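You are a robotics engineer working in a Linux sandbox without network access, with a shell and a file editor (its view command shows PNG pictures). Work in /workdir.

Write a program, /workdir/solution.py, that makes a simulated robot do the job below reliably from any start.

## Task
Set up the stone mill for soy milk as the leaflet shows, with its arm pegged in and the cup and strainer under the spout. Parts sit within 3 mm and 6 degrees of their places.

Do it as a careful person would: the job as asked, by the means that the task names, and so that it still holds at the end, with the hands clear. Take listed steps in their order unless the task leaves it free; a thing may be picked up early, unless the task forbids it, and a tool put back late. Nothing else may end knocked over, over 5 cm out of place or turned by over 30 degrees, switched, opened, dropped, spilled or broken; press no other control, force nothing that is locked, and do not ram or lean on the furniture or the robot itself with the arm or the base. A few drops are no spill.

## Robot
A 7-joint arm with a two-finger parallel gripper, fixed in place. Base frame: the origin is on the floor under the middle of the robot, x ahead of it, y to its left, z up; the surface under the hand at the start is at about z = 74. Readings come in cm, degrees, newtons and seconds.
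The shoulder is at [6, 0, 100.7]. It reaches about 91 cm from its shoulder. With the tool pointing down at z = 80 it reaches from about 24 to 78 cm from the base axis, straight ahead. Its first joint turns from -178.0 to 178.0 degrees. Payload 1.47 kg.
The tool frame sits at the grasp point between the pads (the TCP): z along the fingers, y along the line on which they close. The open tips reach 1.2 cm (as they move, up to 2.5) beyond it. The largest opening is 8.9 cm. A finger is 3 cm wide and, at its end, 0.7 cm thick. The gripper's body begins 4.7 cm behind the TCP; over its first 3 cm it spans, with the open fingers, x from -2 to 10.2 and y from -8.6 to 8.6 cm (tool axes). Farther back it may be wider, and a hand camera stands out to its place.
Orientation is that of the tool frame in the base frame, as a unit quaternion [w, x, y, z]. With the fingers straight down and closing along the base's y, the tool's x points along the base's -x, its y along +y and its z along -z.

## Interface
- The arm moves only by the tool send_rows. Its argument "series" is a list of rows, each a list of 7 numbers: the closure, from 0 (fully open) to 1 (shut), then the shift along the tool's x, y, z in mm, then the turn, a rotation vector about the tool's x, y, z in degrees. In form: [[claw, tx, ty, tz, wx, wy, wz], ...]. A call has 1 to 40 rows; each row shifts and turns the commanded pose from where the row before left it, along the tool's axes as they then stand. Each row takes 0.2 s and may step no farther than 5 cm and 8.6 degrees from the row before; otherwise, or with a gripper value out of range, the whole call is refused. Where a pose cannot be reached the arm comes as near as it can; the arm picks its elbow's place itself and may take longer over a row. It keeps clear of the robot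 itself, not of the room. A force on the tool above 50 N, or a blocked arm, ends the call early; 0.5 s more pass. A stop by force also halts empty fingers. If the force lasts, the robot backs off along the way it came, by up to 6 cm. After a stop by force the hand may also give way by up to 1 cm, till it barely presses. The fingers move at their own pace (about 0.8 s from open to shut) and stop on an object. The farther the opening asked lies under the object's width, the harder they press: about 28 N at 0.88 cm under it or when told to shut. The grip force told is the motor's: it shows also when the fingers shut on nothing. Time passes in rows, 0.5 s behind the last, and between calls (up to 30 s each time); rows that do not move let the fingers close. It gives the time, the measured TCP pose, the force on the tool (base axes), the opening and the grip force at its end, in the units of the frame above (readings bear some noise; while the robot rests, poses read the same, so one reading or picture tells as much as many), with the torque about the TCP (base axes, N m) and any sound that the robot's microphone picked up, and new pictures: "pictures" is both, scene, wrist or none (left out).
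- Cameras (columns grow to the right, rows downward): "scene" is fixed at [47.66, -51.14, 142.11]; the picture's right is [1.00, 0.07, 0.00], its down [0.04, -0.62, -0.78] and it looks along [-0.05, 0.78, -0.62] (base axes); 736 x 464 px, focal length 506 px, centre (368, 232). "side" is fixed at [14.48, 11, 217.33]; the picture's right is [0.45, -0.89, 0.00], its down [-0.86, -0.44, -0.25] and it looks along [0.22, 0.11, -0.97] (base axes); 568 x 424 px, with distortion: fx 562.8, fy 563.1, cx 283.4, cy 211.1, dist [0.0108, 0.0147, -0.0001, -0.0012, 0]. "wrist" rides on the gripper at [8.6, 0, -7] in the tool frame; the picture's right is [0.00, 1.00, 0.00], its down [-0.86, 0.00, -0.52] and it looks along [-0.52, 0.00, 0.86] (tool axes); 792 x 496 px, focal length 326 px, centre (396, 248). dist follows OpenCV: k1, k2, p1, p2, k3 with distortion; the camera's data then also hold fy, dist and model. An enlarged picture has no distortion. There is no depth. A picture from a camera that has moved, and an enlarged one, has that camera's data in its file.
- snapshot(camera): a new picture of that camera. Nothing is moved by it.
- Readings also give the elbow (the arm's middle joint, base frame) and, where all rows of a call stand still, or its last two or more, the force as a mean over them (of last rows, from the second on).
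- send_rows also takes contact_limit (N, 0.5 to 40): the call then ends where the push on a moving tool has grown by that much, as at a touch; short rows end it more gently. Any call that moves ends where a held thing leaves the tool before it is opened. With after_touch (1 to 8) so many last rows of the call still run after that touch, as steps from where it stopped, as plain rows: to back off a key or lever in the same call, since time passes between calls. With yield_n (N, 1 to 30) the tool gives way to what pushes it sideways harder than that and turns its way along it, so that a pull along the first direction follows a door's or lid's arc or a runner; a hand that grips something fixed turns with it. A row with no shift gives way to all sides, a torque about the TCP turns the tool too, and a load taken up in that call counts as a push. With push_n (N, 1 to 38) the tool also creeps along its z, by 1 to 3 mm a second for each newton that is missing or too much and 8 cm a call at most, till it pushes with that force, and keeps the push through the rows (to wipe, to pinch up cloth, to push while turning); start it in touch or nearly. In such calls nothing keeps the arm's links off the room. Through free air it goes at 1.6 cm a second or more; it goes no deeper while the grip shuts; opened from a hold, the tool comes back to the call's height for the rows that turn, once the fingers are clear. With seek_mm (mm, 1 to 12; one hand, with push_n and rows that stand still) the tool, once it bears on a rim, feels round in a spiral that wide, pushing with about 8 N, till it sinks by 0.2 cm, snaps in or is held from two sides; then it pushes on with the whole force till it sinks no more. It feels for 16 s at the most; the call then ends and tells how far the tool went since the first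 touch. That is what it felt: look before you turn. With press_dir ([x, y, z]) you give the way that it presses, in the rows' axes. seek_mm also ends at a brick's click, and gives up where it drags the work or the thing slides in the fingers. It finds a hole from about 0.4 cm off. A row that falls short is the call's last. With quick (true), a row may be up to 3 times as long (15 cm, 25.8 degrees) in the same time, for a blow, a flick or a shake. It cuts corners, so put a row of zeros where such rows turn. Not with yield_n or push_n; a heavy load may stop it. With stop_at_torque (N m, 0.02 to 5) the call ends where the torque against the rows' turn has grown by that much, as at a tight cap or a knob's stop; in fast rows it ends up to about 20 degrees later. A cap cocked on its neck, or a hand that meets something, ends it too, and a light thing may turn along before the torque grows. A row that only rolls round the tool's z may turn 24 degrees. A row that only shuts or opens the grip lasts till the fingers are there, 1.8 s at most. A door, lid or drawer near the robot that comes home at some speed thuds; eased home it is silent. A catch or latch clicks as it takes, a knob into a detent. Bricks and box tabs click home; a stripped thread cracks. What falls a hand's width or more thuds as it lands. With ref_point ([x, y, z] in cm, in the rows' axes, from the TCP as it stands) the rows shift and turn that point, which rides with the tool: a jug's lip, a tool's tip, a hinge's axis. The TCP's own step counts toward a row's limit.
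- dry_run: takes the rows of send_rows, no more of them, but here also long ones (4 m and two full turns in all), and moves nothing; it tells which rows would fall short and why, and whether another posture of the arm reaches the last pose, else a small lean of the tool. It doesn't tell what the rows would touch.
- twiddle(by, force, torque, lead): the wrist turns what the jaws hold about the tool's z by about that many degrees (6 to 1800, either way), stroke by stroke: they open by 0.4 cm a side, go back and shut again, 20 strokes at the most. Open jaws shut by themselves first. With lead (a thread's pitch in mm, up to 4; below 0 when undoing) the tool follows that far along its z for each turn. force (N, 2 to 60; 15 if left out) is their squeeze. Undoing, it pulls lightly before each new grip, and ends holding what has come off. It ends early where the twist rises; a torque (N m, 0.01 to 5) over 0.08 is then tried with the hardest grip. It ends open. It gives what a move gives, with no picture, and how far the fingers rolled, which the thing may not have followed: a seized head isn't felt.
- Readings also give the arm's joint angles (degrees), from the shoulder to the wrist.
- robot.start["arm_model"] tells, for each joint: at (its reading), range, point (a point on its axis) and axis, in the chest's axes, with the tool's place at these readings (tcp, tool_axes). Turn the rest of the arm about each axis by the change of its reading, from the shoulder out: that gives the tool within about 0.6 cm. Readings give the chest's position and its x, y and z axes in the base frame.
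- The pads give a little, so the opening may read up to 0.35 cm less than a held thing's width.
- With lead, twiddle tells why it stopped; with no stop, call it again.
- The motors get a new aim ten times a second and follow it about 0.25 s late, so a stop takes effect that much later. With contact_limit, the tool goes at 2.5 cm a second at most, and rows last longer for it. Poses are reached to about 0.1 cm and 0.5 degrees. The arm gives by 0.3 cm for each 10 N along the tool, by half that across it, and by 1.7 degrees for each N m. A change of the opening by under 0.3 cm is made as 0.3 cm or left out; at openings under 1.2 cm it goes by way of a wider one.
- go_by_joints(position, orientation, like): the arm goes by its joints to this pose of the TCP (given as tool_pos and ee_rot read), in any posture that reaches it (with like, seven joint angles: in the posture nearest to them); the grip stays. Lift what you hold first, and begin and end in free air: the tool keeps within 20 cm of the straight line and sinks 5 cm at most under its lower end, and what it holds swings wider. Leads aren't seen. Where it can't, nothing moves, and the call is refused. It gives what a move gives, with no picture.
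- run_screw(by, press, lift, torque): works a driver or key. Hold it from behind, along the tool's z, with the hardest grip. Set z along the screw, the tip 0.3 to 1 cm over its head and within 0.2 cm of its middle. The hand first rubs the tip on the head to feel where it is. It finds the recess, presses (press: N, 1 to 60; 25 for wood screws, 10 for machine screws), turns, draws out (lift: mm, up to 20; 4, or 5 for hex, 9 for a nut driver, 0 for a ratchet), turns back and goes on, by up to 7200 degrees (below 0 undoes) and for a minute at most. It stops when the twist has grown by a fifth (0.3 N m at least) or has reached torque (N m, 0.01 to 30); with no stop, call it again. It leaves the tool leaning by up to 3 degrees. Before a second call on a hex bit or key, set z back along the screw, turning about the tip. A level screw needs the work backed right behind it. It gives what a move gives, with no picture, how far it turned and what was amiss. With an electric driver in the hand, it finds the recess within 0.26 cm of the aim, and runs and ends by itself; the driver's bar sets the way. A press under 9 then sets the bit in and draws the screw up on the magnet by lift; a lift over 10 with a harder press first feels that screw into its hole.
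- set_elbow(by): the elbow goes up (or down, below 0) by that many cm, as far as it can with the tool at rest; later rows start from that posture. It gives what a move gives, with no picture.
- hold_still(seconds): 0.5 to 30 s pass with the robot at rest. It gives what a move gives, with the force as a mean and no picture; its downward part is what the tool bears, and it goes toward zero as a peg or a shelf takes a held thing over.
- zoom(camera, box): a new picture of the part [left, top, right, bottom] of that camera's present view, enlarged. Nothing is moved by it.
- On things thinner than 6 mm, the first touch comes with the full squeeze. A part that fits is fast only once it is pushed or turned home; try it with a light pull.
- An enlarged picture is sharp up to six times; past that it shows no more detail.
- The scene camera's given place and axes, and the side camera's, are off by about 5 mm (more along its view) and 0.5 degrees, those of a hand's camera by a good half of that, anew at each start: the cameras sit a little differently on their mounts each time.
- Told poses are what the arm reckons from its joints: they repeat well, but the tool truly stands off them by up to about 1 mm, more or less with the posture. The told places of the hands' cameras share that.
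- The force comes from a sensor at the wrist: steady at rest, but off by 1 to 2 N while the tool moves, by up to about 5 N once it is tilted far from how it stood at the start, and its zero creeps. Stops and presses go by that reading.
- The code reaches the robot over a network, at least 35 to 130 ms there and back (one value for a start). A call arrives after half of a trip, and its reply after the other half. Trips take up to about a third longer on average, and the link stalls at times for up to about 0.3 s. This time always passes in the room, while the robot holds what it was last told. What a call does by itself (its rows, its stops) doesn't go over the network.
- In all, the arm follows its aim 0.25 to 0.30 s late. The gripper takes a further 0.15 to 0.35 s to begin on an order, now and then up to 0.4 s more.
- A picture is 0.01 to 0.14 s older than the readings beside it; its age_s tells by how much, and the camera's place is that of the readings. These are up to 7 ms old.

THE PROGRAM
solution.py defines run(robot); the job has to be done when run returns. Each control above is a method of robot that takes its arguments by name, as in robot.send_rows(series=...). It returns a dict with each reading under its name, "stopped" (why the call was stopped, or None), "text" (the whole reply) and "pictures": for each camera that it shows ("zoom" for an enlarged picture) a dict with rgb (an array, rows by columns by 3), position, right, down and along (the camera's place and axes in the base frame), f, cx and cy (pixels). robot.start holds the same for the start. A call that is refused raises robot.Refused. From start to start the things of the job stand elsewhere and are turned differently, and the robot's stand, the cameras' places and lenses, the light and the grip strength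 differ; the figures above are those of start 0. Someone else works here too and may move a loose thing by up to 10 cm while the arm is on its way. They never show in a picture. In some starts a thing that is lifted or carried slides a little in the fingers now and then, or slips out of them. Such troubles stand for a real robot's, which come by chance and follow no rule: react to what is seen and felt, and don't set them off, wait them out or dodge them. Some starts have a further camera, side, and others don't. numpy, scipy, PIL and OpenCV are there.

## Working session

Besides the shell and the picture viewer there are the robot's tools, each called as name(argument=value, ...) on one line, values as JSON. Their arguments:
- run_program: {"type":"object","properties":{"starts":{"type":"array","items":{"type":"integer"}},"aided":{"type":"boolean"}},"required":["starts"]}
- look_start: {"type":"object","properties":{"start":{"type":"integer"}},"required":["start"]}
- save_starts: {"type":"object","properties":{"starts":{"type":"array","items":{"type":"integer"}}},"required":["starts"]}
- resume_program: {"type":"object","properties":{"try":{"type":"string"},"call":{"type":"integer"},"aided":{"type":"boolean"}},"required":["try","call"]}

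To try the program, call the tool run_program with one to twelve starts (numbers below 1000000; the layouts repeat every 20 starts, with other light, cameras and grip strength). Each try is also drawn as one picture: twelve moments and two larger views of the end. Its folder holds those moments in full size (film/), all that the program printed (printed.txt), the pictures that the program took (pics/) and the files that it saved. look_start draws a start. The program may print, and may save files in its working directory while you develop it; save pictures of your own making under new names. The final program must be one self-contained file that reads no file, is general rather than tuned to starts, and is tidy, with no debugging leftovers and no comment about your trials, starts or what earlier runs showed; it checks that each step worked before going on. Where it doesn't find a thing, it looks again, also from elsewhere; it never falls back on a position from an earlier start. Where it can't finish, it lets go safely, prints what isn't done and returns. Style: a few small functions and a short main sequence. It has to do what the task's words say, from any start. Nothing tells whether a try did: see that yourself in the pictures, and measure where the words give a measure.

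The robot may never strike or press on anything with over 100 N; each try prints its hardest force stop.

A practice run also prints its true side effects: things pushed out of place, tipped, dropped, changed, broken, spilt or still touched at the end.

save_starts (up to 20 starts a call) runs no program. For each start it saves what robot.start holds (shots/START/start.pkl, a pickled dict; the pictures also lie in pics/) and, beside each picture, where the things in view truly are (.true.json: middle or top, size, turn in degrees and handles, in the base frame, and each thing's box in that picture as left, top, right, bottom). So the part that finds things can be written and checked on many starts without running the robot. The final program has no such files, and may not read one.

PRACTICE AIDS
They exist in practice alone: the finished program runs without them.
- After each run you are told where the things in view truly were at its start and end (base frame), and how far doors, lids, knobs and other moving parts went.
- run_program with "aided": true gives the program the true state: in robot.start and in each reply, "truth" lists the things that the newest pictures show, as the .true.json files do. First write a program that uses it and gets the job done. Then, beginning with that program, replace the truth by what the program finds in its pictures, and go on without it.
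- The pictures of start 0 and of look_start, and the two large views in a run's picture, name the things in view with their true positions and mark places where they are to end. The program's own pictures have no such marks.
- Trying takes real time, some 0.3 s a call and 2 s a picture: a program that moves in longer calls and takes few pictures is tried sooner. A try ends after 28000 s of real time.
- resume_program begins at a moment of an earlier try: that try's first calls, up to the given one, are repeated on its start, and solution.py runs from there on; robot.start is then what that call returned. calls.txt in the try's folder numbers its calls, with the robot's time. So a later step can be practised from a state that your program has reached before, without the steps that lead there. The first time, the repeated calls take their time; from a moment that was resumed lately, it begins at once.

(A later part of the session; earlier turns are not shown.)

```bash
cd /workdir && cat src/h_look.py src/i_work.py; cat dev/trace.py dev/build.py
```

```text
# ---------------------------------------------------------------- looking

def look_at(rig, centre, radius, distance, before=(), name=None, slants=(15, 35)):
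    """Takes a picture of a place, or of the named thing there, from a side unlike the views before."""
    relief = relief_of(rig)
    cameras = np.array([pose(centre) @ turn(Z, side) @ turn(Y, slant) @ turn(Z, roll) @ turn(X, 180) @ shift(z=-distance)
                        for side, slant, roll in product(range(0, 360, 45), slants, range(0, 360, 45))]) @ turn(X, -12)
    tools = cameras @ inverse(MOUNT)
    tools = tools[clearance_rise(rig, relief, tools) < -0.5]
    costs = stance_costs(rig.arm, rig.posture(), relief, tools)[1] + rig.noise(len(tools))
    points = rig.things[name].skin()[:, :3] if name else centre + circle(radius / 2, 0, 1)[:, :3]
    for k in np.flatnonzero(np.isfinite(costs)):
        camera = tools[k] @ MOUNT
        hidden = [body.hides(points[::len(points) // 20 + 1], camera[:3, 3]) for body in rig.others(name)]
        costs[k] += 4 * np.any(hidden, 0).mean()
        for view in before:
            costs[k] += 0.04 * max(55 - angle(view.eye - centre, camera[:3, 3] - centre), 0)
            costs[k] += 0.015 * max(85 - angle(view.camera[:3, 0], camera[:3, 0]), 0)
    for k in np.argsort(costs)[:min(6, np.isfinite(costs).sum())]:
        try:
            travel(rig, tools[k])
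            return rig.picture(centre, radius)
        except Trouble:
            continue
    raise Trouble("no place to look from")


def views_of(rig, centre, radius, distance, count, **options):
    views = []
    for _ in range(count):
        views.append(look_at(rig, centre, radius, distance, views, **options))
    return views


def glimpse_basin(rig):
    """Finds the basin from where the hand starts, or else from high up to either side."""
    view = View(rig.robot.start["pictures"]["wrist"], width=rig.reading["grip_width"])
    ahead = heading_of(rig.tool()[:3, 3] - rig.arm.shoulder)
    for side in 0, -35, 35, -70, 70, 0:
        view.white = table_white(view)
        strength, basin = find("basin", [view], [], ground_grid(view.eye, 70, 1))
        if strength > 0.9:
            return basin
        way = turn(Z, ahead + side)[:3, 0]
        view = look_at(rig, (rig.arm.shoulder + 36 * way) * (1, 1, 0) + TABLE * Z, 60, 52, slants=(0,))
    raise Trouble("the basin is not found")


def survey_room(rig):
    """Finds the basin, calibrates the wrist camera on it, and finds the furniture round it."""
    centre = glimpse_basin(rig).centre
    wide, close = [look_at(rig, centre, 60, 48, slants=(10,))], []
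    rig.white = wide[0].white = table_white(wide[0])
    for _ in range(3):
        close.append(look_at(rig, centre, 17, 37, close, slants=(22,)))
        wide.append(rig.picture(centre, 60))
    strength, basin = find("basin", wide, [], ground_grid(centre, 25, 1))
    if strength < 0.9:
        raise Trouble("the basin is not found")
    level = shift(*basin.pose[:2, 3], TABLE) @ turn(Z, heading_of(basin.pose[:3, 0]))
    basin, mounting = calibrate(Body(basin.shape, level), close + wide, [])
    if edge_support(basin, close, []) < 0.4:
        raise Trouble("the basin's edges don't fit")
    rig.mounting = mounting
    rig.table, rig.things = find_furniture(basin, wide, rig.arm.shoulder)
    rig.things.update(basin=basin, robot=Body(SHAPES["robot"], shift(*rig.arm.shoulder[:2], TABLE)))


def ground_round(rig, name, centre, reach):
    """A grid over the table round the centre, at the height of what a loose thing may rest on."""
    ground = ground_grid(centre, reach, 0.4)
    bases = [body for key, body in rig.things.items() if key in ("rack", "mat", "basin", "leaflet") and key != name]
    ground[..., 2] = Relief(rig.table, bases).top(ground, 0.45)
    ground[(abs(apply(inverse(rig.table), ground)[..., :2]) > np.divide(TABLE_SIZE, 2)).any(2), 2] = -1e3
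    return ground


def survey_parts(rig, names, centre):
    """Looks over the part of the table round the centre for the named parts, large ones first."""
    views = views_of(rig, centre, 24, 42, 2, slants=(12, 24))
    for name in sorted(names, key=lambda key: -len(SHAPES[key].skin) * SHAPES[key].step ** 2):
        strength, body = find(name, views, rig.others(name), ground_round(rig, name, centre, 28))
        if strength > SURE:
            rig.things[name] = body


def presence(body, views, others):
    """Up to 1: how well the part of the body that should show has its colours."""
    likes = [0.0]
    for view in views:
        skin, paint = body.skin()[::3], body.shape.paint[::3]
        seen = (unit(view.eye - skin[:, :3]) * skin[:, 3:]).sum(1) > 0.3
        seen[seen] = view.shows(skin[seen, :3], [body, *others])
        if seen.any():
            chroma = view.chroma(view.project(skin[seen, :3])[None])[0]
            likes += list(np.choose(paint[seen], [likeness(chroma, colour) for colour in body.shape.colours]))
    return np.mean(likes)


def borne_out(body, views, others):
    edges = edge_support(body, views, others, power=0)
    return edges > 0.25 and edges + presence(body, views, others) > 0.6


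def seat_of(rig, name):
    """The pose in which the part sits on the one that bears it."""
    return rig.things[SEATS[name].on].pose @ SEATS[name].pose


def misfit(rig, name):
    """How far (cm, degrees) a part is from its seat, whichever of its like sides is up."""
    body, seat = rig.things[name], seat_of(rig, name)
    tilt, turned = (angle(body.pose[:3, axis], seat[:3, axis]) for axis in (2, 0))
    if name in ("pivot", "arm"):
        tilt = min(tilt, 180 - tilt)
    return np.linalg.norm(body.centre - apply(seat, body.shape.centre)), max(tilt, turned * (name not in ROUND))


def refit_bearer(rig, name, views):
    """Measures anew the thing that bears the named part; says whether it is where it was."""
    on = SEATS[name].on
    body = fit(rig.things[on], views, rig.others(on), (0.3, 0.2, 0.1, 0.07, 0.05, 0.03), (0.1, 0.1, 0.05, 0.002, 0.002, 0.02))
    there = borne_out(body, views, rig.others(on))
    if there:
        rig.things[on] = body
    return there


def inspect(rig, name):
    """Measures a thing closely from two sides, starting from where it is thought to be; says whether it is there."""
    body, others = rig.things[name], rig.others(name)
    mounted = name in SEATS and SEATS[name].on in rig.things and misfit(rig, name)[0] < 2
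    radius = max(body.shape.radius + 2, 6 * mounted)
    views = views_of(rig, body.centre, radius, 17 + 1.2 * body.shape.radius, 2, name=name)
    body = polish(name, best_fit([body], views, others), views, others)[1]
    if not borne_out(body, views, others):
        strength, body = find(name, views, others, ground_round(rig, name, rig.things[name].centre, 6))
        if strength < SURE:
            return False
    rig.things[name] = body
    if mounted:
        refit_bearer(rig, name, views)
    return True


def locate(rig, name):
    """Finds a part: where it was last seen, round that place, on its mat, then all over the table."""
    areas = [rig.things[mat].centre for mat, names in HOMES.items() if name in names]
    areas += list(apply(rig.table, [(x, y, 0) for y in (-18, 10) for x in (0, -36, 36)]))
    if name in rig.things:
        if inspect(rig, name):
            return
        areas.insert(0, rig.things.pop(name).centre)
    for centre in areas:
        survey_parts(rig, [name], centre)
        if name in rig.things and inspect(rig, name):
            return
        rig.things.pop(name, None)
    raise Trouble("it is not found")


# ---------------------------------------------------------------- handling parts

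def way_in(name, seat):
    return -seat[:3, 0] if name == "arm" else -Z


def is_seated(rig, name):
    gap, degrees = misfit(rig, name)
    return gap < (0.2 if name == "arm" else 0.3) and degrees < (10 if name == "stone" else 5)


def site_at(rig, name, T, seated=False):
    """The site of a part at a pose, or at its seat."""
    if name in ROUND and abs(T[2, 2]) < 0.999:
        T = T @ turn(Z, heading_of(T[2, :3]))
    slide = -(SEATS[name].depth + 0.8) * way_in(name, T) if seated and name == "arm" else None
    return Site(T @ SYMMETRIES[name], SHAPES[name], rig.table, rig.others(name), SEATS[name].fall * seated, slide)


def plan(rig, name, *sites):
    return plan_grasp(name, sites, rig.arm, rig.posture(), rig.noise)


def take_hold(rig, name, grasp, lying):
    """Shuts the fingers on the part that lies at this pose, after a last look at it."""
    body, others = Body(SHAPES[name], lying), rig.others(name)
    rig.grip(grasp.width + 2 * grasp.gap)
    travel(rig, shift(z=4) @ lying @ grasp.tool)
    view = rig.picture(body.centre, body.shape.radius + 1.5)
    seen = fit(body, [view], others, (0.3, 0.2, 0.1, 0.05), (0.05, 0.05, 0.05, 0.005, 0.005, 0.005))
    if not borne_out(seen, [view], others) or np.linalg.norm(seen.centre - body.centre) > 0.35:
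        raise Trouble("it has moved")
    tool = seen.pose @ grasp.tool
    for height, pace in (1.5, 0.5), (0.5, 0.2), (0, 0.1):
        if not rig.glide(shift(z=height) @ tool, pace, contact_limit=4) and rig.tool()[2, 3] > tool[2, 3] + 0.2:
            raise Trouble("the fingers met something")
    rig.grip(0)
    if not -0.55 < rig.reading["grip_width"] - grasp.width < 0.4:
        rig.grip(grasp.width + 2 * grasp.gap)
        raise Trouble("the grip is not as wide as it should be")
    rig.held, rig.held_name, rig.grasp = Body(body.shape, inverse(grasp.tool)), name, grasp
    del rig.things[name]


def let_go(rig):
    rig.things[rig.held_name] = Body(rig.held.shape, rig.tool() @ rig.held.pose)
    rig.held = None
    rig.grip(rig.grasp.width + 2 * rig.grasp.gap)
    rig.glide(shift(z=3) @ rig.tool(), 0.6)


def measure_held(rig):
    """Measures how the part sits in the fingers."""
    view = rig.picture(apply(rig.tool(), rig.held.centre), rig.held.shape.radius + 1)
    body, others = view.hand.pop(), rig.others()
    body = fit(body, [view], others, (0.3, 0.2, 0.15, 0.1, 0.07, 0.05, 0.03), (0.1, 0.1, 0.1, 0.03, 0.03, 0.03))
    if not borne_out(body, [view], others):
        raise Trouble("it has slipped")
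    rig.held = Body(body.shape, inverse(view.tool) @ body.pose)


def choose_pose(rig, site):
    """Of the site's like poses, the one in which the held part is best set down."""
    grasp = rig.grasp._replace(tool=rig.held.back)
    costs = stance_costs(rig.arm, rig.posture(), site.relief, site.poses @ grasp.tool)[1] + rig.noise(len(site.poses))
    costs += site.costs(grasp, np.isfinite(costs))
    if not np.isfinite(costs.min()):
        raise Trouble("the hand has no room there")
    return site.poses[costs.argmin()]


def feel_in(rig, goal, way, depth, slack):
    """Moves the tool along the way to the goal, feeling round for the hole if it meets the rim; says if it got in."""
    for short in 0.5, 0.2:
        rig.glide(pose(-(depth + short) * way) @ goal, 0.1, contact_limit=5)
    rig.glide(pose(slack * way) @ goal, 0.1, contact_limit=4)
    if (goal - rig.tool())[:3, 3] @ way > 0.25:
        rig.send([np.zeros(6)] * 3, push_n=8, seek_mm=3, press_dir=(way @ rig.tool()[:3, :3]).tolist())
    return (goal - rig.tool())[:3, 3] @ way < 0.3


def square_up(rig):
    """With the mill's arm or its handle in the fingers, turns the stone till the arm points as the leaflet shows."""
    stone = rig.things["stone"]
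    arm = rig.things["arm"].pose if "arm" in rig.things else rig.tool() @ rig.held.pose
    swivel = stone.pose @ turn(Z, -heading_of(arm[:3, 0] @ seat_of(rig, "stone")[:3, :3])) @ stone.back
    rig.glide(swivel @ rig.tool(), 0.1, contact_limit=10)
    for name in {"stone", "arm", "peg"} & set(rig.things):
        if misfit(rig, name)[0] < 2:
            rig.things[name] = Body(SHAPES[name], swivel @ rig.things[name].pose)


def insert(rig, name):
    """Brings the held part to its seat, lines it up by sight and feels it in."""
    seat, depth = seat_of(rig, name), SEATS[name].depth
    site, way = site_at(rig, name, seat, True), way_in(name, seat)
    spin = inverse(seat) @ choose_pose(rig, site)

    def tool_at(short):
        return pose(-short * way) @ seat_of(rig, name) @ spin @ rig.held.back

    travel(rig, shift(z=1.5 * (name == "arm")) @ tool_at(depth + 1.5))
    for _ in range(3):
        measure_held(rig)
        if not refit_bearer(rig, name, [rig.picture(seat[:3, 3], 9 if SEATS[name].on == "basin" else 6)]):
            raise Trouble("its seat has moved")
        rig.glide(tool_at(depth + 0.8), 0.3, contact_limit=5)
        measure_held(rig)
        fall = min(site.rise(tool_at(0)[None], rig.grasp)[0], site.fall)
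        if feel_in(rig, tool_at(fall), way, depth - fall, 0 if fall or name == "arm" else 0.3):
            if name == "arm":
                rig.glide(tool_at(0), 0.1, contact_limit=10)
            if name in ("arm", "handle"):
                square_up(rig)
            return let_go(rig)
        rig.glide(pose(-(depth + 1.5) * way) @ tool_at(0), 0.3)
    raise Trouble("it does not go in")


def parking_poses(rig, name):
    """Poses on free, flat spots at an easy reach, in which the part rests as it is best taken from."""
    shape, relief = SHAPES[name], Relief(rig.table, rig.others(name))
    spots = apply(rig.table, np.mgrid[-48:49:3, -31:20:3, :1].reshape(3, -1).T)
    spots[:, 2] = relief.top(spots, 0.45)
    rims = spots[:, None] + circle(shape.radius + 1, 0, 1)[:, :3]
    flat = (abs(relief.top(rims, 0.45) - spots[:, 2:]).max(1) < 0.1) & (spots[:, 2] < TABLE + 1.5)
    crowding = sum(np.minimum(relief.top(spots, margin) - spots[:, 2], 6) for margin in (4, 7.5, 11))
    costs = crowding + abs(np.linalg.norm((spots - rig.arm.shoulder)[:, :2], axis=1) - 48) / 4 + 3 * rig.noise(len(spots))
    costs[~flat] = np.inf
    for _ in range(3):
        spot = spots[costs.argmin()]
        costs[np.linalg.norm(spots - spot, axis=1) < 10] = np.inf
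        inward = turn(Z, heading_of(rig.arm.shoulder - spot))
        lying = [inward @ turn(Z, side) @ turn(Y, 90) for side in (0, 70)]
        for turned in lying if name in PINS else [inward, turn(Z, 90) @ inward] + lying[1:] * (name != "arm"):
            turned = turned @ pose(-shape.centre)
            yield pose(spot + (0.1 - apply(turned, shape.creases[:, :3])[:, 2].min()) * Z) @ turned


def set_down(rig, site):
    """Lowers the held part onto the table till it touches, and lets go."""
    T = choose_pose(rig, site)
    travel(rig, shift(z=2) @ T @ rig.held.back)
    with suppress(Trouble):
        measure_held(rig)
    rig.glide(shift(z=-0.4) @ T @ rig.held.back, 0.1, contact_limit=3)
    let_go(rig)


def park(rig, name, lying, seat=None):
    """Moves a part to a free spot, from which it can go on to its seat if that is given; says whether it could."""
    options = []
    for T in parking_poses(rig, name):
        site = site_at(rig, name, T)
        cost, grasp, start = plan(rig, name, lying, site)
        if grasp:
            options.append((cost + (plan(rig, name, site, seat)[0] if seat else 0), grasp, start, site))
            if options[-1][0] < 9:
                break
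    if options:
        _, grasp, start, site = min(options, key=lambda option: option[0])
        take_hold(rig, name, grasp, start)
        set_down(rig, site)
    return bool(options)


def make_room(rig, name):
    """Parks the nearest loose part, which keeps the fingers from this one."""
    skin = rig.things[name].skin()[:, :3]
    loose = [other for other in list(SEATS)[list(SEATS).index(name) + 1:] if other in rig.things]
    for other in sorted(loose, key=lambda key: rig.things[key].distance(skin, 30).min())[:2]:
        locate(rig, other)
        if park(rig, other, site_at(rig, other, rig.things[other].pose)):
            return
    raise Trouble("the fingers can't get at it")


def adjust(rig, name):
    """Takes the arm or its handle where it sits, and moves it to where it belongs."""
    _, grasp, start = plan(rig, name, site_at(rig, name, rig.things[name].pose))
    if not grasp:
        raise Trouble("the fingers can't get at it")
    take_hold(rig, name, grasp, start)
    if name == "arm":
        seat = seat_of(rig, name)
        rig.glide(pose(seat[:3, 0] * (seat[:3, 0] @ (seat - start)[:3, 3])) @ rig.tool(), 0.1, contact_limit=12)
    square_up(rig)
    let_go(rig)


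def advance(rig, name):
    """Takes the part to its seat, or else to where it is more easily taken from."""
    if name == "arm" and np.less(misfit(rig, name), (2.6, 15)).all():
        return adjust(rig, name)
    lying, seat = site_at(rig, name, rig.things[name].pose), site_at(rig, name, seat_of(rig, name), True)
    cost, grasp, start = plan(rig, name, lying, seat)
    if cost < 5.5 + 2 * rig.luck:
        take_hold(rig, name, grasp, start)
        insert(rig, name)
    elif not plan(rig, name, lying)[1] or not park(rig, name, lying, seat):
        make_room(rig, name)


def empty_hand(rig):
    """After a trouble: notes where a lost part fell, or puts down the one that is still held."""
    if rig.held and rig.reading["grip_width"] < rig.grasp.width / 2:
        rig.held = Body(rig.held.shape, inverse(rig.tool()) @ pose(-Z * (rig.tool()[2, 3] - TABLE - 3)) @ rig.tool() @ rig.held.pose)
        let_go(rig)
    for T in parking_poses(rig, rig.held_name) if rig.held else ():
        with suppress(Trouble):
            return set_down(rig, site_at(rig, rig.held_name, T))


def mount(rig, name):
    """Puts one part in its place and checks it there; says whether it sits."""
    for attempt in range(10):
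        rig.luck = 0.2 * attempt
        try:
            empty_hand(rig)
            locate(rig, name)
            if is_seated(rig, name):
                return True
            advance(rig, name)
        except Trouble as trouble:
            print(f"{name}: {trouble}")
    return False


def run(robot):
    rig = Rig(robot)
    survey_room(rig)
    for mat in "mat", "rack":
        survey_parts(rig, HOMES[mat], rig.things[mat].centre)
    for name in SEATS:
        if not mount(rig, name):
            print(f"Not done: the {name} and what follows it.")
            return
# ---- dev tracing (not part of the final program)
import time as _t, pickle as _p, traceback as _tb
_log=open('log.txt','w'); _t0=_t.time(); _R=[None]; _n=[0]; _depth=[0]; _last=[None]
def L(*a):
    print(f'{_t.time()-_t0:5.0f} c{_n[0]}'+' '*_depth[0],*a,file=_log,flush=True)
def _f(v,d=2): return '['+' '.join(f'{x:.{d}f}' for x in np.ravel(v))+']'
def _st(T): s=as_step(T); return _f(s[:3]*10,1)+'mm'+_f(np.degrees(s[3:]),1)
_SH={'stone mill basin':'basin','brass pivot':'pivot','top millstone':'stone','mill arm':'arm','locking peg':'peg','mill handle':'handle','bean hopper':'hopper','soy milk cup':'cup','pulp strainer':'strainer','bamboo spout':'spout'}
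_truth={}
class _Robot:
    def __init__(s,r): s.r=r; s.start=r.start; s.Refused=r.Refused
    def __getattr__(s,k):
        def call(**kw):
            _n[0]+=1
            try: out=getattr(s.r,k)(**kw)
            except s.r.Refused as e: _n[0]-=1; L('REFUSED',k,str(e)[:200]); raise
            for t in out.get('truth') or (): _truth[_SH.get(t['name'],t['name'])]=t
            if out.get('stopped') or 'seek_mm' in kw or any(w in out.get('text','') for w in('sound','heard','click','thud')): L('!',k,*[a for a in kw if a not in('series','like','position','orientation','press_dir')],'|',*[l[:75]+' |' for l in out['text'].split('\n') if not any(l.startswith(x) for x in('clock','tool_pos','ee_rot','joint','elbow','chest','wrist_t','grip_'))])
            return out
        return call
_View=View.__init__
def _vi(s,picture,*a,**k):
    _View(s,picture,*a,**k); s.rgb=picture['rgb']; s.pic=picture; s.call=_n[0]
View.__init__=_vi
def _save(tag,views,body,others):
    for k,v in enumerate(views):
        im=(255*(v.rgb/255.)**.7).astype(np.uint8).copy()
        for p in v.project(v.visible_edges(body,others)[:,:3]): cv2.circle(im,(int(p[0]*16),int(p[1]*16)),20,(255,0,255),-1,cv2.LINE_AA,4)
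        cv2.imwrite(f'o{v.call:03d}_{tag}.jpg',im[...,::-1])
def _name(b): return [k for k,v in SHAPES.items() if v is b.shape][0]
def _wrap(name,after=None,show=lambda a:[x for x in a if isinstance(x,str)]):
    f=globals()[name]
    def g(*a,**k):
        L(name,*show(a)); _depth[0]+=1
        try: r=f(*a,**k)
        except Trouble as e: L('TROUBLE',e); raise
        finally: _depth[0]-=1
        if after: after(r,*a)
        return r
    globals()[name]=g
_bo=borne_out
def borne_out(body,views,others):
    r=_bo(body,views,others); n=_name(body); t=_truth.get(n)
    L('seen',n,r,f'col {presence(body,views,others):.2f} edge {edge_support(body,views,others,power=0):.2f}',_f(body.centre),f'tilt {angle(body.pose[:3,2],Z):.1f} yaw {heading_of(body.pose[:3,0]):.1f}',(f"| truth{_f(t['centre'],1)} {t['tilt']} {t['yaw']}" if t else ''))
    _save(n,views,body,others)
    _p.dump(dict(name=n,pose=body.pose,views=[(dict(v.pic,rgb=cv2.imencode('.png',v.rgb)[1]),v.hand[0].shape.width) for v in views],mounting=_R[0].mounting,white=_R[0].white,others=[(_name(b),b.pose) for b in others]),open(f'v{_n[0]:03d}_{n}.pkl','wb'))
    return r
_hs=hand_shape
def hand_shape(w): s=_hs(w); s.width=w; return s
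_find=find
def find(name,*a):
    r=_find(name,*a); L('find',name,f'{r[0]:.2f}',_f(r[1].centre,1) if r[1] else None); return r
_pl=plan
def plan(rig,name,*sites):
    r=_pl(rig,name,*sites); L('plan',name,len(sites),f'{r[0]:.2f}',*((f'g {r[1].cost:.2f} w {r[1].width} gap {r[1].gap} tilt {angle((r[2]@r[1].tool)[:3,2],-Z):.0f} beta {angle(r[1].tool[:3,2],-Z):.0f} at',_f(r[1].tool[:3,3])) if r[1] else ())); return r
_gl=Rig.glide
def _glide(s,target,pace=1.5,**o):
    r=_gl(s,target,pace,**o)
    if pace<.55 or not r: L('glide',r,'miss',_f((s.tool()-target)[:3,3]*10,1),_f(np.degrees(as_step(s.tool()@inverse(target))[3:]),1),'F',_f(s.reading['wrist_force'],1))
    return r
Rig.glide=_glide
_gr=Rig.grip
def _grip(s,w): _gr(s,w); L('grip',round(w,2),'->',s.reading['grip_width'],s.reading['grip_force'],'F',_f(s.reading['wrist_force'],1))
Rig.grip=_grip
_mh=measure_held
def measure_held(rig):
    a=rig.held; _mh(rig); d=rig.held.pose@a.back; L('held moved',_f((rig.held.centre-a.centre)*10,1),_f(np.degrees(as_step(d)[3:]),1),'w',rig.reading['grip_width'])
_ms=refit_bearer
def refit_bearer(rig,name,v):
    a=seat_of(rig,name); r=_ms(rig,name,v); L('seat moved',_st(inverse(a)@seat_of(rig,name))); return r
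_sw=Rig.swing
def _swing(s,q):
    a=s.posture()
    try: _sw(s,q)
    except s.robot.Refused: L('  from',_f(np.degrees(a),0),'to',_f(np.degrees(q),0)); raise
    if abs(s.posture()-q).max()>.2: L('swing off: from',_f(np.degrees(a),0),'asked',_f(np.degrees(q),0),'got',_f(np.degrees(s.posture()),0))
Rig.swing=_swing
_is=is_seated
def is_seated(rig,name):
    r=_is(rig,name); g=misfit(rig,name)
    if g[0]<3: L('seated',name,r,_f(g),_f(apply(inverse(seat_of(rig,name)),rig.things[name].centre)-SHAPES[name].centre))
    return r
_mo=mount
def mount(rig,name):
    _p.dump(dict(call=_n[0],claw=rig.claw,bias=rig.bias,mounting=rig.mounting,white=rig.white,table=rig.table,things={k:b.pose for k,b in rig.things.items()},lens={k:v for k,v in rig.robot.start['pictures']['wrist'].items()},start={k:rig.robot.start[k] for k in('arm_model','chest position','chest axes')}),open(f'state_{name}.pkl','wb'))
    L('=====',name); return _mo(rig,name)
for _k in('take_hold','adjust','square_up','insert','park','set_down','make_room','survey_parts'): _wrap(_k)
_wrap('survey_room',lambda r,rig:L('mounting',_st(rig.mounting),'basin',_f(rig.things['basin'].pose[:3,3])))
_Ri=Rig.__init__
def _ri(s,r): _Ri(s,r); _R[0]=s
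Rig.__init__=_ri
_run=run
def run(robot):
    try: _run(_Robot(robot))
    except Exception: L(_tb.format_exc()); print(_tb.format_exc()[-600:])
    L('end',_R[0].reading['clock'])

def _resume(robot,path,names):
    st=_p.load(open(path,'rb')); robot=_Robot(robot); robot.start=dict(robot.start,**st['start'],pictures={'wrist':st['lens']}); _n[0]=st['call']
    rig=Rig(robot); rig.reading=robot.hold_still(seconds=.5)
    for k in('claw','bias','mounting','white','table'): setattr(rig,k,st[k])
    rig.things={k:Body(SHAPES[k],T) for k,T in st['things'].items()}; rig.things['robot']=Body(SHAPES["robot"], shift(*rig.arm.shoulder[:2], TABLE))
    try:
        for n in names:
            if not mount(rig,n): break
    except Exception: L(_tb.format_exc()); print(_tb.format_exc()[-600:])
import sys,glob
src=''.join(open(f).read() for f in sorted(glob.glob('/workdir/src/*.py')))
if len(sys.argv)>1:
    for f in sys.argv[1:]: src+='\n\n'+open(f'/workdir/dev/{f}.py').read()
compile(src,'solution.py','exec')
open('/workdir/solution.py','w').write(src); print(src.count('\n'),'lines')
import os,builtins,dis,types
os.makedirs('/tmp/b',exist_ok=True); os.chdir('/tmp/b'); G={}; code=compile(src,'solution.py','exec'); exec(code,G)
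def walk(c):
    for i in dis.get_instructions(c):
        if i.opname=='LOAD_GLOBAL' and i.argval not in G and not hasattr(builtins,i.argval): print('UNDEFINED',i.argval,c.co_name)
    for k in c.co_consts:
        if isinstance(k,types.CodeType): walk(k)
walk(code)
```

```bash
cd /workdir && cat src/c_vision.py src/d_search.py; tail -30 runs/010_start3/log.txt | cut -c1-260; cat dev/res.py; tail -5 runs/010_start3/calls.txt | cut -c1-200; sed -n 298,305p runs/010_start3/calls.txt | cut -c1-200
```

```text
# ---------------------------------------------------------------- measuring in pictures

SURE = 0.9
LEVEL = (3, 3, 0.02, 0.001, 0.001, 0.1)


class View:
    """A picture with its camera, and the hand if it is the wrist's."""

    def __init__(self, picture, mounting=np.eye(4), width=None, white=(0, 0)):
        axes = Rotation.from_matrix(np.c_[picture["right"], picture["down"], picture["along"]]).as_matrix()
        self.told = pose(picture["position"], axes)
        self.f, self.centre = picture["f"], np.array([picture["cx"], picture["cy"]]) - 0.5
        self.size = np.array(picture["rgb"].shape[1::-1])
        self.logs = cv2.GaussianBlur(np.log(picture["rgb"].astype(np.float32) + 12), (0, 0), 0.8)
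        self.white, self.tool = white, self.told @ inverse(MOUNT)
        self.hand = [] if width is None else [Body(hand_shape(round(width, 1)), self.tool)]
        self.mount(mounting)

    def mount(self, mounting):
        """Corrects the camera's told pose by the way it really sits."""
        self.camera = self.told @ mounting
        self.back, self.eye = inverse(self.camera), self.camera[:3, 3]

    def project(self, points):
        p = apply(self.back, points)
        return self.centre + self.f * p[..., :2] / np.maximum(p[..., 2:], 1e-3)

    def unproject(self, pixels, depth):
        return apply(self.camera, depth * np.c_[(pixels - self.centre) / self.f, np.ones(len(pixels))])

    def chroma(self, pixels):
        logs = sample(self.logs, pixels)
        return logs[..., ::2] - logs[..., 1:2] - self.white

    def scale(self, point):
        """Pixels to a cm at that point."""
        return self.f / max(apply(self.back, point)[2], 1)

    def shows(self, points, bodies=()):
        """Which points are in the picture and not behind the hand or one of the bodies."""
        seen = (abs(self.project(points) - self.size / 2) < self.size / 2 - 4).all(1)
        for body in [*bodies, *self.hand]:
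            seen[seen] = ~body.hides(points[seen], self.eye)
        return seen

    def visible_edges(self, body, others):
        edges = body.edges(self.eye)
        return edges[self.shows(edges[:, :3], [body, *others])]

    def profiles(self, edges, reach):
        """Looks across each model edge, reach pixels either way: its normal, and where and how strong edges are."""
        at = self.project(edges[:, :3])
        along = unit(self.project(edges[:, :3] + 0.01 * edges[:, 3:]) - at)
        across = along[:, ::-1] * (-1, 1)
        steps = np.arange(-reach - 2, reach + 3)
        lines = at[:, None] + across[:, None] * steps[:, None]
        profile = sum(sample(self.logs, lines + k * along[:, None]) for k in (-3, -1.5, 0, 1.5, 3)) / 5
        slope = np.linalg.norm(profile[:, 2:] - profile[:, :-2], axis=2) / 2
        before, here, after = slope[:, :-2], slope[:, 1:-1], slope[:, 2:]
        strength = here ** 2 / (here ** 2 + 0.04 ** 2) * ((here >= after) & (here > before) & (here > 0.012))
        offsets = steps[2:-2] + np.clip(0.5 * (before - after) / (before - 2 * here + after - 1e-9), -0.5, 0.5)
        return across, offsets, strength

    def match(self, edges, blur):
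        """Pairs model edges with the picture's, after a vote on their common shift: normals, offsets and weights."""
        reach = int(3 * blur) + 2
        across, offsets, strength = self.profiles(edges, reach)
        shifts = np.mgrid[-2:2:17j, -2:2:17j].reshape(2, -1)
        shifts = shifts[:, np.hypot(*shifts) <= 2]
        expected = blur * across @ shifts
        smooth = cv2.GaussianBlur(strength, (2 * reach + 1, 1), 0.5 + blur / 6)
        votes = np.take_along_axis(smooth, np.round(expected).astype(int) + reach, 1).sum(0)
        expected = expected[:, [(votes * bell(np.hypot(*shifts), 3)).argmax()]]
        weights = strength * bell(offsets - expected, 0.5 + blur / 2)
        best = np.arange(len(edges)), weights.argmax(1)
        return across, offsets[best], weights[best]


def bell(x, width):
    return np.exp(-0.5 * (x / width) ** 2)


def sample(image, pixels):
    pixels = pixels.astype(np.float32)
    return cv2.remap(image, pixels[..., 0], pixels[..., 1], cv2.INTER_LINEAR, borderMode=cv2.BORDER_REPLICATE)


def edge_equations(body, view, others, tolerance):
    """A row for each edge point: how it moves with the body (6) and with the camera (6), its miss, its weight."""
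    edges = view.visible_edges(body, others)
    if len(edges) < 5:
        return np.zeros((0, 14))
    blur = max(tolerance * view.scale(body.centre), 1)
    across, offsets, weights = view.match(edges, blur)
    points = edges[:, :3]
    pull = np.stack([((view.project(points + 1e-3 * axis) - view.project(points)) * across).sum(1) / 1e-3
                     for axis in (X, Y, Z)], 1)
    R, C = body.pose[:3, :3], view.camera[:3, :3]
    rows = np.c_[pull @ R, np.cross(points - body.pose[:3, 3], pull) @ R,
                 -pull @ C, -np.cross(points - view.eye, pull) @ C, offsets]
    return np.c_[rows / (0.5 + blur / 2), weights]


def robust_step(rows, strayed, doubt):
    """The step that explains most of the misses, held back by how far the unknowns have strayed already."""
    A, misses, weights = rows[:, :len(doubt)], rows[:, 12], 0.1 * rows[:, 13]
    trust, firm = weights, 1 / np.square(doubt)
    for _ in range(5):
        step = np.linalg.solve(A.T * trust @ A + np.diag(firm), A.T * trust @ misses - firm * strayed)
        trust = weights / (1 + (misses - A @ step) ** 2) ** 2
    return step


def fit(body, views, others, tolerances, doubt=(1, 1, 1, 0.3, 0.3, 0.3)):
    """Moves a body onto its edges in the views; doubt is how far (cm, radians) it may be from where it was put."""
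    first = body
    for tolerance in tolerances:
        rows = np.vstack([edge_equations(body, view, others, tolerance) for view in views])
        body = Body(body.shape, body.pose @ small_move(robust_step(rows, as_step(first.back @ body.pose), doubt)))
    return body


def calibrate(basin, views, others):
    """Fits the level basin together with the way that the wrist camera sits on its mount."""
    first, mounting = basin, np.eye(4)
    doubt = (9, 9, 0.03, 1e-3, 1e-3, 9, 0.4, 0.4, 0.4, 0.01, 0.01, 0.01)
    for tolerance in np.geomspace(0.6, 0.04, 14):
        rows = np.vstack([edge_equations(basin, view, others, tolerance) for view in views])
        step = robust_step(rows, np.r_[as_step(first.back @ basin.pose), as_step(mounting)], doubt)
        basin, mounting = Body(basin.shape, basin.pose @ small_move(step[:6])), mounting @ small_move(step[6:])
        for view in views:
            view.mount(mounting)
    return basin, mounting


def edge_support(body, views, others, tolerance=0.04, power=0.5):
    """How well the views bear out the body's edges, counted up by a power of the share of them that shows."""
    support, usual = [0.0], 0.6 * len(views) * len(body.shape.creases)
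    for view in views:
        edges = view.visible_edges(body, others)
        if len(edges):
            blur = max(tolerance * view.scale(body.centre), 0.8)
            _, offsets, strength = view.profiles(edges, int(2 * blur) + 1)
            support += list((strength * bell(offsets, blur)).max(1))
    return np.mean(support) * (len(support) / usual) ** power


# ---------------------------------------------------------------- finding things

def likeness(chroma, colour):
    """From -1 to 1: how much rather the pixels are of this colour than of the others."""
    odds = {}
    for name, (red, blue, red_spread, blue_spread, link) in COLOURS.items():
        a, b = (chroma[..., 0] - red) / red_spread, (chroma[..., 1] - blue) / blue_spread
        far = (a * a - 2 * link * a * b + b * b) / (1 - link ** 2)
        odds[name] = (1 + far / 4) ** -3 / (red_spread * blue_spread * np.sqrt(1 - link ** 2))
    anything = 0.05 + 0.03 * sum(odds.values()) + 0.3 * (odds["table"] + odds["mat"])
    own = odds[colour] * (3 if colour in ("table", "mat") else 1)
    return (own - anything) / (own + anything)


def ground_grid(centre, reach, cell, z=TABLE):
    steps = np.arange(-reach, reach + cell / 2, cell)
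    return np.stack(np.broadcast_arrays(centre[0] + steps, centre[1] + steps[:, None], z), -1)


def table_white(view):
    """The commonest chroma of the surface under the camera."""
    points = ground_grid(view.eye + 15 * view.camera[:3, 2], 30, 1.5).reshape(-1, 3)
    chroma = view.chroma(view.project(points[view.shows(points)])[None])[0] + view.white
    white = np.median(chroma, 0)
    for width in np.geomspace(0.06, 0.02, 12):
        white = np.average(chroma, 0, bell(chroma - white, width).prod(1) + 1e-12)
    return white


def find_plate(corners, tone, views, masks, frame, reach):
    """The pose within reach (x, y, heading) of the frame at which a plate's tone stands out best along its rim."""
    sides = np.roll(corners, -1, 0) - corners
    rim = np.vstack([spread(a, a + side, np.linalg.norm(side) / 10) for a, side in zip(corners, sides)])
    inward = np.repeat(unit(np.roll(sides, -1, 0)), 10, 0)
    pixels, images = np.mgrid[:792:3, :496:3].T, []
    for view in views:
        seen = view.shows(view.unproject(pixels.reshape(-1, 2), 100), masks).reshape(pixels.shape[:2])
        images.append(np.where(seen, tone(view, pixels), np.nan).astype(np.float32))
    random = np.random.default_rng(0)
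    tries = random.uniform(-1, 1, (12000, 3)) * reach
    for strip in 2.5, 2, 1.5, 1, 0.7:
        poses = np.tile(np.eye(4), (len(tries), 1, 1))
        poses[:, :2, 3], poses[:, :3, :3] = tries[:, :2], Rotation.from_rotvec(tries[:, 2:] * Z, degrees=True).as_matrix()
        inner, outer = (apply(frame @ poses, rim + way * inward) for way in (strip, -strip))
        rises = [sample(image, view.project(inner) / 3) - sample(image, view.project(outer) / 3)
                 for view, image in zip(views, images)]
        contrast = np.nansum(np.clip(rises, -1, 1), 0) / (np.isfinite(rises).sum(0) + 0.5)
        best = np.argsort(-contrast.sum(1))[:40]
        tries = np.repeat(tries[best], 50, 0) + random.normal(0, 0.6 * strip, (2000, 3))
    return frame @ poses[best[0]]


def find_furniture(basin, views, shoulder):
    """The table's frame (x along its front, y away from the robot), the two mats and the leaflet."""
    def oblong(size, z):
        return np.array([(-1, -1, 0), (1, -1, 0), (1, 1, 0), (-1, 1, 0)]) * (*size, 0) / 2 + z * Z

    ahead = shift(*basin.centre[:2], TABLE) @ turn(Z, heading_of(basin.centre - shoulder) - 90)
    table = find_plate(oblong(TABLE_SIZE, 0), lambda view, at: sample(view.logs, at)[..., 1], views, [basin],
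                       ahead @ shift(y=10), (25, 22, 35))
    found = {}
    for name, side in ("rack", -1), ("mat", 1):
        found[name] = find_plate(oblong((23, 19), 1), lambda view, at: likeness(view.chroma(at), "mat"), views, [basin],
                                 table @ shift(28 * side, -10), (24, 24, 40))
    plate = np.array([(-21, 0, 0), (21, 0, 0), (21, 15.25, 26.5), (-21, 15.25, 26.5)])
    found["leaflet"] = find_plate(plate, lambda view, at: np.clip(view.chroma(at)[..., 1] / 0.07, 0, 1), views, [basin],
                                  table @ shift(y=12), (28, 16, 30))
    return table, {name: fit(Body(SHAPES[name], T), views, [basin], (0.8, 0.6, 0.4, 0.2, 0.1, 0.1), LEVEL)
                   for name, T in found.items()}


def colour_map(points, views, colour, masks):
    """The likeness at a grid of points, over the views that show them."""
    total, count = -0.05, 0.3
    for view in views:
        seen = view.shows(points.reshape(-1, 3), masks).reshape(points.shape[:2])
        total, count = total + seen * likeness(view.chroma(view.project(points)), colour), count + seen
    return (total / count).astype(np.float32)


class Patch:
    """The colours of one view round a place, against which silhouettes of one shape are scored."""

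    def __init__(self, view, shape, place, reach, masks, others):
        self.view, self.shape, self.place = view, shape, place
        self.cell = 1.3 * shape.step * view.scale(place)
        self.half, self.slack = (int(length / (1.3 * shape.step)) + 4 for length in (1.2 * shape.radius, reach))
        pixels = view.project(place) + self.cell * ground_grid((0, 0), self.half + self.slack, 1)[..., :2]
        depth, flat = view.f / view.scale(place), pixels.reshape(-1, 2)
        seen = view.shows(view.unproject(flat, max(depth - shape.radius, 1)), others)
        seen &= view.shows(view.unproject(flat, 3 * depth), masks)
        chroma = view.chroma(pixels)
        self.maps = [(likeness(chroma, colour) * seen.reshape(pixels.shape[:2])).astype(np.float32)
                     for colour in shape.colours]
        self.weight = seen.mean()

    def scores(self, body, offsets):
        """Up to 1, for each offset of the body: its colours lie under its silhouette, and not round it."""
        points, middle = apply(body.pose, self.shape.skin[:, :3]), self.view.project(body.centre)
        order = np.argsort(-apply(self.view.back, points)[:, 2])
        x, y = np.clip(np.round((self.view.project(points) - middle) / self.cell) + self.half, 0, 2 * self.half)[order].T
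        paint = np.zeros((2 * self.half + 1,) * 2, np.uint8)
        paint[y.astype(int), x.astype(int)] = self.shape.paint[order] + 1
        inside = np.sign(paint)
        ring = cv2.dilate(inside, np.ones((5, 5))) - inside
        parts = [(image, paint == k + 1) for k, image in enumerate(self.maps)] + [(-np.max(self.maps, 0), ring)]
        total = sum(cv2.matchTemplate(image, mask.astype(np.float32), cv2.TM_CCORR) for image, mask in parts)
        at = (self.view.project(body.centre + offsets) - self.view.project(self.place)) / self.cell + self.slack
        return sample(total, at[None])[0] / (inside.sum() + ring.sum())


def colour_masks(shape, others):
    """The known bodies that could be taken for this shape by their colour."""
    return [body for body in others if body.shape is SHAPES["leaflet"] or any(
        likeness(np.array(COLOURS[theirs][:2]), shape.colours[0]) > -0.5 for theirs in body.shape.colours)]


def colour_support(body, views, others):
    patches = [Patch(view, body.shape, body.centre, 0, colour_masks(body.shape, others), others) for view in views]
    return np.average([patch.scores(body, np.zeros((1, 3)))[0] for patch in patches],
                      weights=[patch.weight + 1e-6 for patch in patches])


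def likely_places(shape, views, others, ground, count):
    """The places over the ground grid where the shape's first colour gathers."""
    masks, cell = colour_masks(shape, others), ground[0, 1, 0] - ground[0, 0, 0]
    blobs = []
    for height in 0.25, 0.6, 1, 1.4:
        likely = np.maximum(colour_map(ground + height * shape.radius * Z, views, shape.colours[0], masks), 0) ** 2
        narrow, wide = (cv2.GaussianBlur(likely, (0, 0), share * shape.radius / cell) for share in (0.3, 0.7))
        blobs.append(narrow - wide)
    likely = np.max(blobs, 0)
    places, least = [], max(0.2 * likely.max(), 0.01)
    while len(places) < count and likely.max() > least:
        places.append(ground.reshape(-1, 3)[likely.argmax()])
        likely[np.linalg.norm(ground - places[-1], axis=2) < 1.2 * shape.radius] = 0
    return places


def resting_turns(name):
    yaws = [turn(Z, yaw) for yaw in range(0, 360, 15)]
    if name == "basin":
        return yaws
    if name in ("arm", "spout"):
        return [yaw @ turn(X, roll) for yaw in yaws for roll in ((0, 90) if name == "arm" else (0, 90, 180, 270))]
    return [np.eye(4), turn(X, 180)] + [yaw @ ON_EDGE for yaw in yaws]


def best_silhouette(bodies, patches, reach):
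    """For each of the bodies, its score and the body shifted to where its silhouette fits best."""
    shape = bodies[0].shape
    offsets = np.mgrid[-reach:reach:15j, -reach:reach:15j, -0.5:0.5:3j].reshape(3, -1).T
    found = []
    for body in bodies:
        scores = sum(patch.weight * patch.scores(body, offsets) for patch in patches)
        scores = scores / sum(patch.weight for patch in patches) - 0.02 * abs(offsets[:, 2])
        found.append((scores.max(), Body(shape, pose(offsets[scores.argmax()]) @ body.pose)))
    return sorted(found, key=lambda pair: -pair[0])


def guesses_at(name, place, views, others):
    """A few unlike poses in which the thing may rest at this place, with their scores and the views of it."""
    shape = SHAPES[name]
    reach = 0.8 + 0.35 * shape.radius
    bodies = [Body(shape, T @ pose(-shape.centre)) for T in resting_turns(name)]
    bodies = [Body(shape, pose(place - body.skin()[:, 2].min() * Z) @ body.pose) for body in bodies]
    middle = np.mean([body.centre for body in bodies], 0)
    patches = [Patch(view, shape, middle, 1.5 * reach + 1.5, colour_masks(shape, others), others)
               for view in views if view.shows(middle[None])[0]]
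    guesses = []
    for score, body in best_silhouette(bodies, patches, reach) if patches else ():
        fresh = all(np.linalg.norm(as_step(body.back @ other.pose)[3:]) > 0.9 for _, other, _ in guesses)
        if fresh and len(guesses) < 4 or np.allclose(body.pose[:3, :3], np.eye(3)):
            guesses.append((score, body, [patch.view for patch in patches]))
    return guesses


def support(body, views, others):
    """Up to 2: how well edges and colours bear the body out."""
    return edge_support(body, views, others) + colour_support(body, views, others)


def best_fit(bodies, views, others):
    """The support and the body that comes out best when each is fitted to its edges."""
    fitted = [fit(body, views, others, (0.35, 0.25, 0.2, 0.15, 0.1, 0.07, 0.05)) for body in bodies]
    return max(((support(body, views, others), body) for body in fitted), key=lambda pair: pair[0])


def rivals(name, body):
    """The poses that this one is easily mistaken for."""
    leaned = [body.turned(turn(axis, degrees)) for axis in (X, Y) for degrees in (-13, 13)]
    own_turns = {"handle": [(X, 180)], "peg": [(X, 180)], "spout": [(Z, 180)], "arm": [(Z, 180), (X, 30), (X, -30)]}
    return leaned + [body.turned(turn(body.pose[:3, :3] @ axis, degrees)) for axis, degrees in own_turns.get(name, ())]


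def polish(name, best, views, others):
    """Goes on to a rival pose for as long as one fits the views better."""
    for _ in range(0 if name == "basin" else 4):
        rival = best_fit(rivals(name, best[1]), views, others)
        if rival[0] < best[0] + 0.01:
            break
        best = rival
    return spun_to_holes(best[1], views, others) if name == "stone" else best


def spun_to_holes(stone, views, others):
    """The stone turned about its axis till its two holes lie on dark spots, after its support."""
    spins, darkness = np.array([stone.pose @ turn(Z, degrees) for degrees in range(360)]), 0
    for view in views:
        for spots in apply(spins, [(3.75, 0, 3.6), (-1.13, 0, 3.55)]).swapaxes(0, 1):
            green = sample(view.logs, view.project(spots)[None])[0, :, 1]
            darkness += (np.median(green) - green) * view.shows(spots, [stone, *others])
    best = gaussian_filter1d(darkness, 4, mode="wrap").argmax()
    stone = fit(Body(stone.shape, spins[best]), views, others, (0.15, 0.1, 0.07, 0.05, 0.04))
    return support(stone, views, others), stone


def find(name, views, others, ground):
    """The best-supported body of that name on the ground grid, after its support."""
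    places = likely_places(SHAPES[name], views, others, ground, 6)
    guesses = sorted((guess for place in places for guess in guesses_at(name, place, views, others)), key=lambda g: -g[0])
    fits = [(best_fit([body], showing, others), showing) for score, body, showing in guesses[:10]
            if score > guesses[0][0] - 0.3]
    fits.sort(key=lambda entry: -entry[0][0])
    return max([(0, None)] + [polish(name, *entry, others) for entry in fits[:2]], key=lambda pair: pair[0])
  491 c285  seen stone True col 0.51 edge 0.56 [44.53 0.38 88.30] tilt 0.2 yaw 107.4 | truth[44.5 0.3 88.3] 0 108.0
  491 c285  seat moved [-0.2 -0.0 -0.0]mm[-0.0 0.0 0.0]
  494 c286  glide True miss [0.8 0.3 0.5] [-0.1 0.1 -0.2] F [-1.0 -0.3 -0.1]
  496 c288  seen hopper True col 0.92 edge 0.66 [44.63 0.41 94.21] tilt 0.2 yaw 62.2 | truth[44.6 0.3 94.2] 0 142.0
  496 c288  held moved [0.1 0.0 -0.1] [-0.0 0.1 0.0] w 5.69
  499 c289  glide True miss [0.0 -0.6 -0.8] [0.0 0.2 -0.2] F [-1.1 -0.3 -0.1]
  500 c290  glide True miss [-0.3 -0.4 0.1] [0.1 -0.5 0.3] F [-1.1 -0.3 -0.1]
  506 c291  glide True miss [0.0 0.1 1.0] [-0.1 0.2 -0.2] F [-1.7 -0.2 2.7]
  508 c292  grip 7.4 -> 7.41 0.1 F [-1.1 -0.3 0.2]
  521 c301 seen hopper True col 0.92 edge 0.68 [44.53 0.42 91.76] tilt 0.3 yaw 62.2 | truth[44.5 0.3 91.7] 0 142.0
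  522 c301 seated hopper True [0.05 0.44] [0.05 -0.01 -0.00]
  522 c301 ===== cup
  535 c310 seen cup True col 0.65 edge 0.76 [49.83 -42.00 77.29] tilt 20.1 yaw -0.0 | truth[49.8 -42.1 77.2] 20 81.0
  537 c310 plan cup 2 3.04 g 1.25 w 5.8 gap 0.8 tilt 41 beta 60 at [1.23 -0.00 4.90]
  537 c310 pick cup
  540 c311  grip 7.4 -> 7.41 0.1 F [-0.9 -0.5 0.2]
  545 c316  seen cup True col 0.81 edge 0.72 [49.84 -42.01 77.28] tilt 20.3 yaw -163.9 | truth[49.8 -42.1 77.2] 20 81.0
  546 c317  glide True miss [-0.2 -0.4 -0.6] [0.3 0.0 0.1] F [-0.7 -1.0 0.4]
  548 c318  glide True miss [-0.6 0.5 0.6] [0.0 -0.0 -0.1] F [-0.6 -0.9 0.5]
  549 c319  glide True miss [0.1 0.1 -0.2] [-0.0 -0.0 0.0] F [-0.6 -0.8 0.4]
  550 c320  grip 0 -> 5.77 27.8 F [-0.7 -0.7 0.4]
  552 c321  glide True miss [0.9 -0.0 -0.2] [-0.1 -0.0 -0.1] F [-0.6 -0.8 -0.3]
  552 c321 insert cup
  559 c325  REFUSED go_by_joints it found no way there; nothing moved
  566 c329  REFUSED go_by_joints it found no way there; nothing moved
  574 c333  REFUSED go_by_joints it found no way there; nothing moved
  574 c334  REFUSED go_by_joints it found no way there; nothing moved
  575 c335  REFUSED go_by_joints it found no way there; nothing moved
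  575 c335  TROUBLE no free way
  575 c335 end 542.7
def run(robot): k=list(SEATS).index('cup'); _resume(robot,'/workdir/runs/010_start3/state_cup.pkl',list(SEATS)[k:k+9])
326 533.5 s go_by_joints
327 535.3 s go_by_joints
328 538.8 s go_by_joints
329 540.8 s go_by_joints
330 542.7 s go_by_joints
298 487.3 s go_by_joints
299 489.1 s go_by_joints
300 490.2 s hold_still
301 490.3 s zoom
302 494.0 s go_by_joints
303 495.1 s hold_still
304 495.3 s zoom
305 498.2 s go_by_joints
```

resume_program(try="010_start3", call=301, aided=true)

```text
start 3: the program ran to its end; ended at 1066 s after 342 calls; force stops 0; side effects: mill spout is still touched; picture: runs/011_start3/film.png
truly, at the start (base frame, cm): stone mill basin middle [40.3, -1.1, 79.9], turned -162.0 degrees; brass pivot middle [32.2, 29.9, 76.4], turned 18.0 degrees; top millstone middle [48.7, 19.3, 77.5], turned -175.0 degrees; mill arm middle [49.3, 28.1, 75.5], turned -5.0 degrees; locking peg middle [48.9, 33.1, 76.2], turned 91.0 degrees; mill handle middle [34.2, 36.6, 78.6], turned 57.0 degrees; bean hopper middle [42.2, -25.9, 77.4], turned 110.0 degrees; soy milk cup middle [49.8, -42.1, 77.2], turned 81.0 degrees; pulp strainer middle [29.4, -40.8, 76.7], turned 137.0 degrees; bamboo spout middle [30.2, -22.9, 76.2], turned 59.0 degrees; green draining board middle [38.7, 25.4, 75.2], turned -92.0 degrees
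truly, at the end (base frame, cm): stone mill basin middle [40.3, -1.1, 79.9], turned -162.0 degrees; brass pivot middle [44.5, 0.2, 85.6], turned -28.0 degrees; top millstone middle [44.5, 0.3, 88.3], turned 108.0 degrees; mill arm middle [42.5, 6.7, 87.7], turned 107.0 degrees; locking peg middle [43.4, 3.8, 89.5], turned 78.0 degrees; mill handle middle [41.6, 10.0, 90.6], turned 13.0 degrees; bean hopper middle [44.5, 0.3, 91.7], turned 142.0 degrees; soy milk cup middle [31.3, -4.0, 78.2], turned -68.0 degrees; pulp strainer middle [31.3, -3.9, 80.3], turned 140.0 degrees; bamboo spout middle [63.2, 28.0, 105.0], turned -43.0 degrees; stone mill leaflet middle [75.4, -1.4, 87.3], turned -76.0 degrees; green draining board middle [38.7, 25.4, 75.2], turned -92.0 degrees
cup: no free way
spout: no free way
spout: the fingers can't get at it
spout: no place to look from
spout: no place to look from
spout: no place to look from
spout: no place to look from
spout: no place to look from
spout: no place to look from
spout: no place to look from
spout: no place to look from
```

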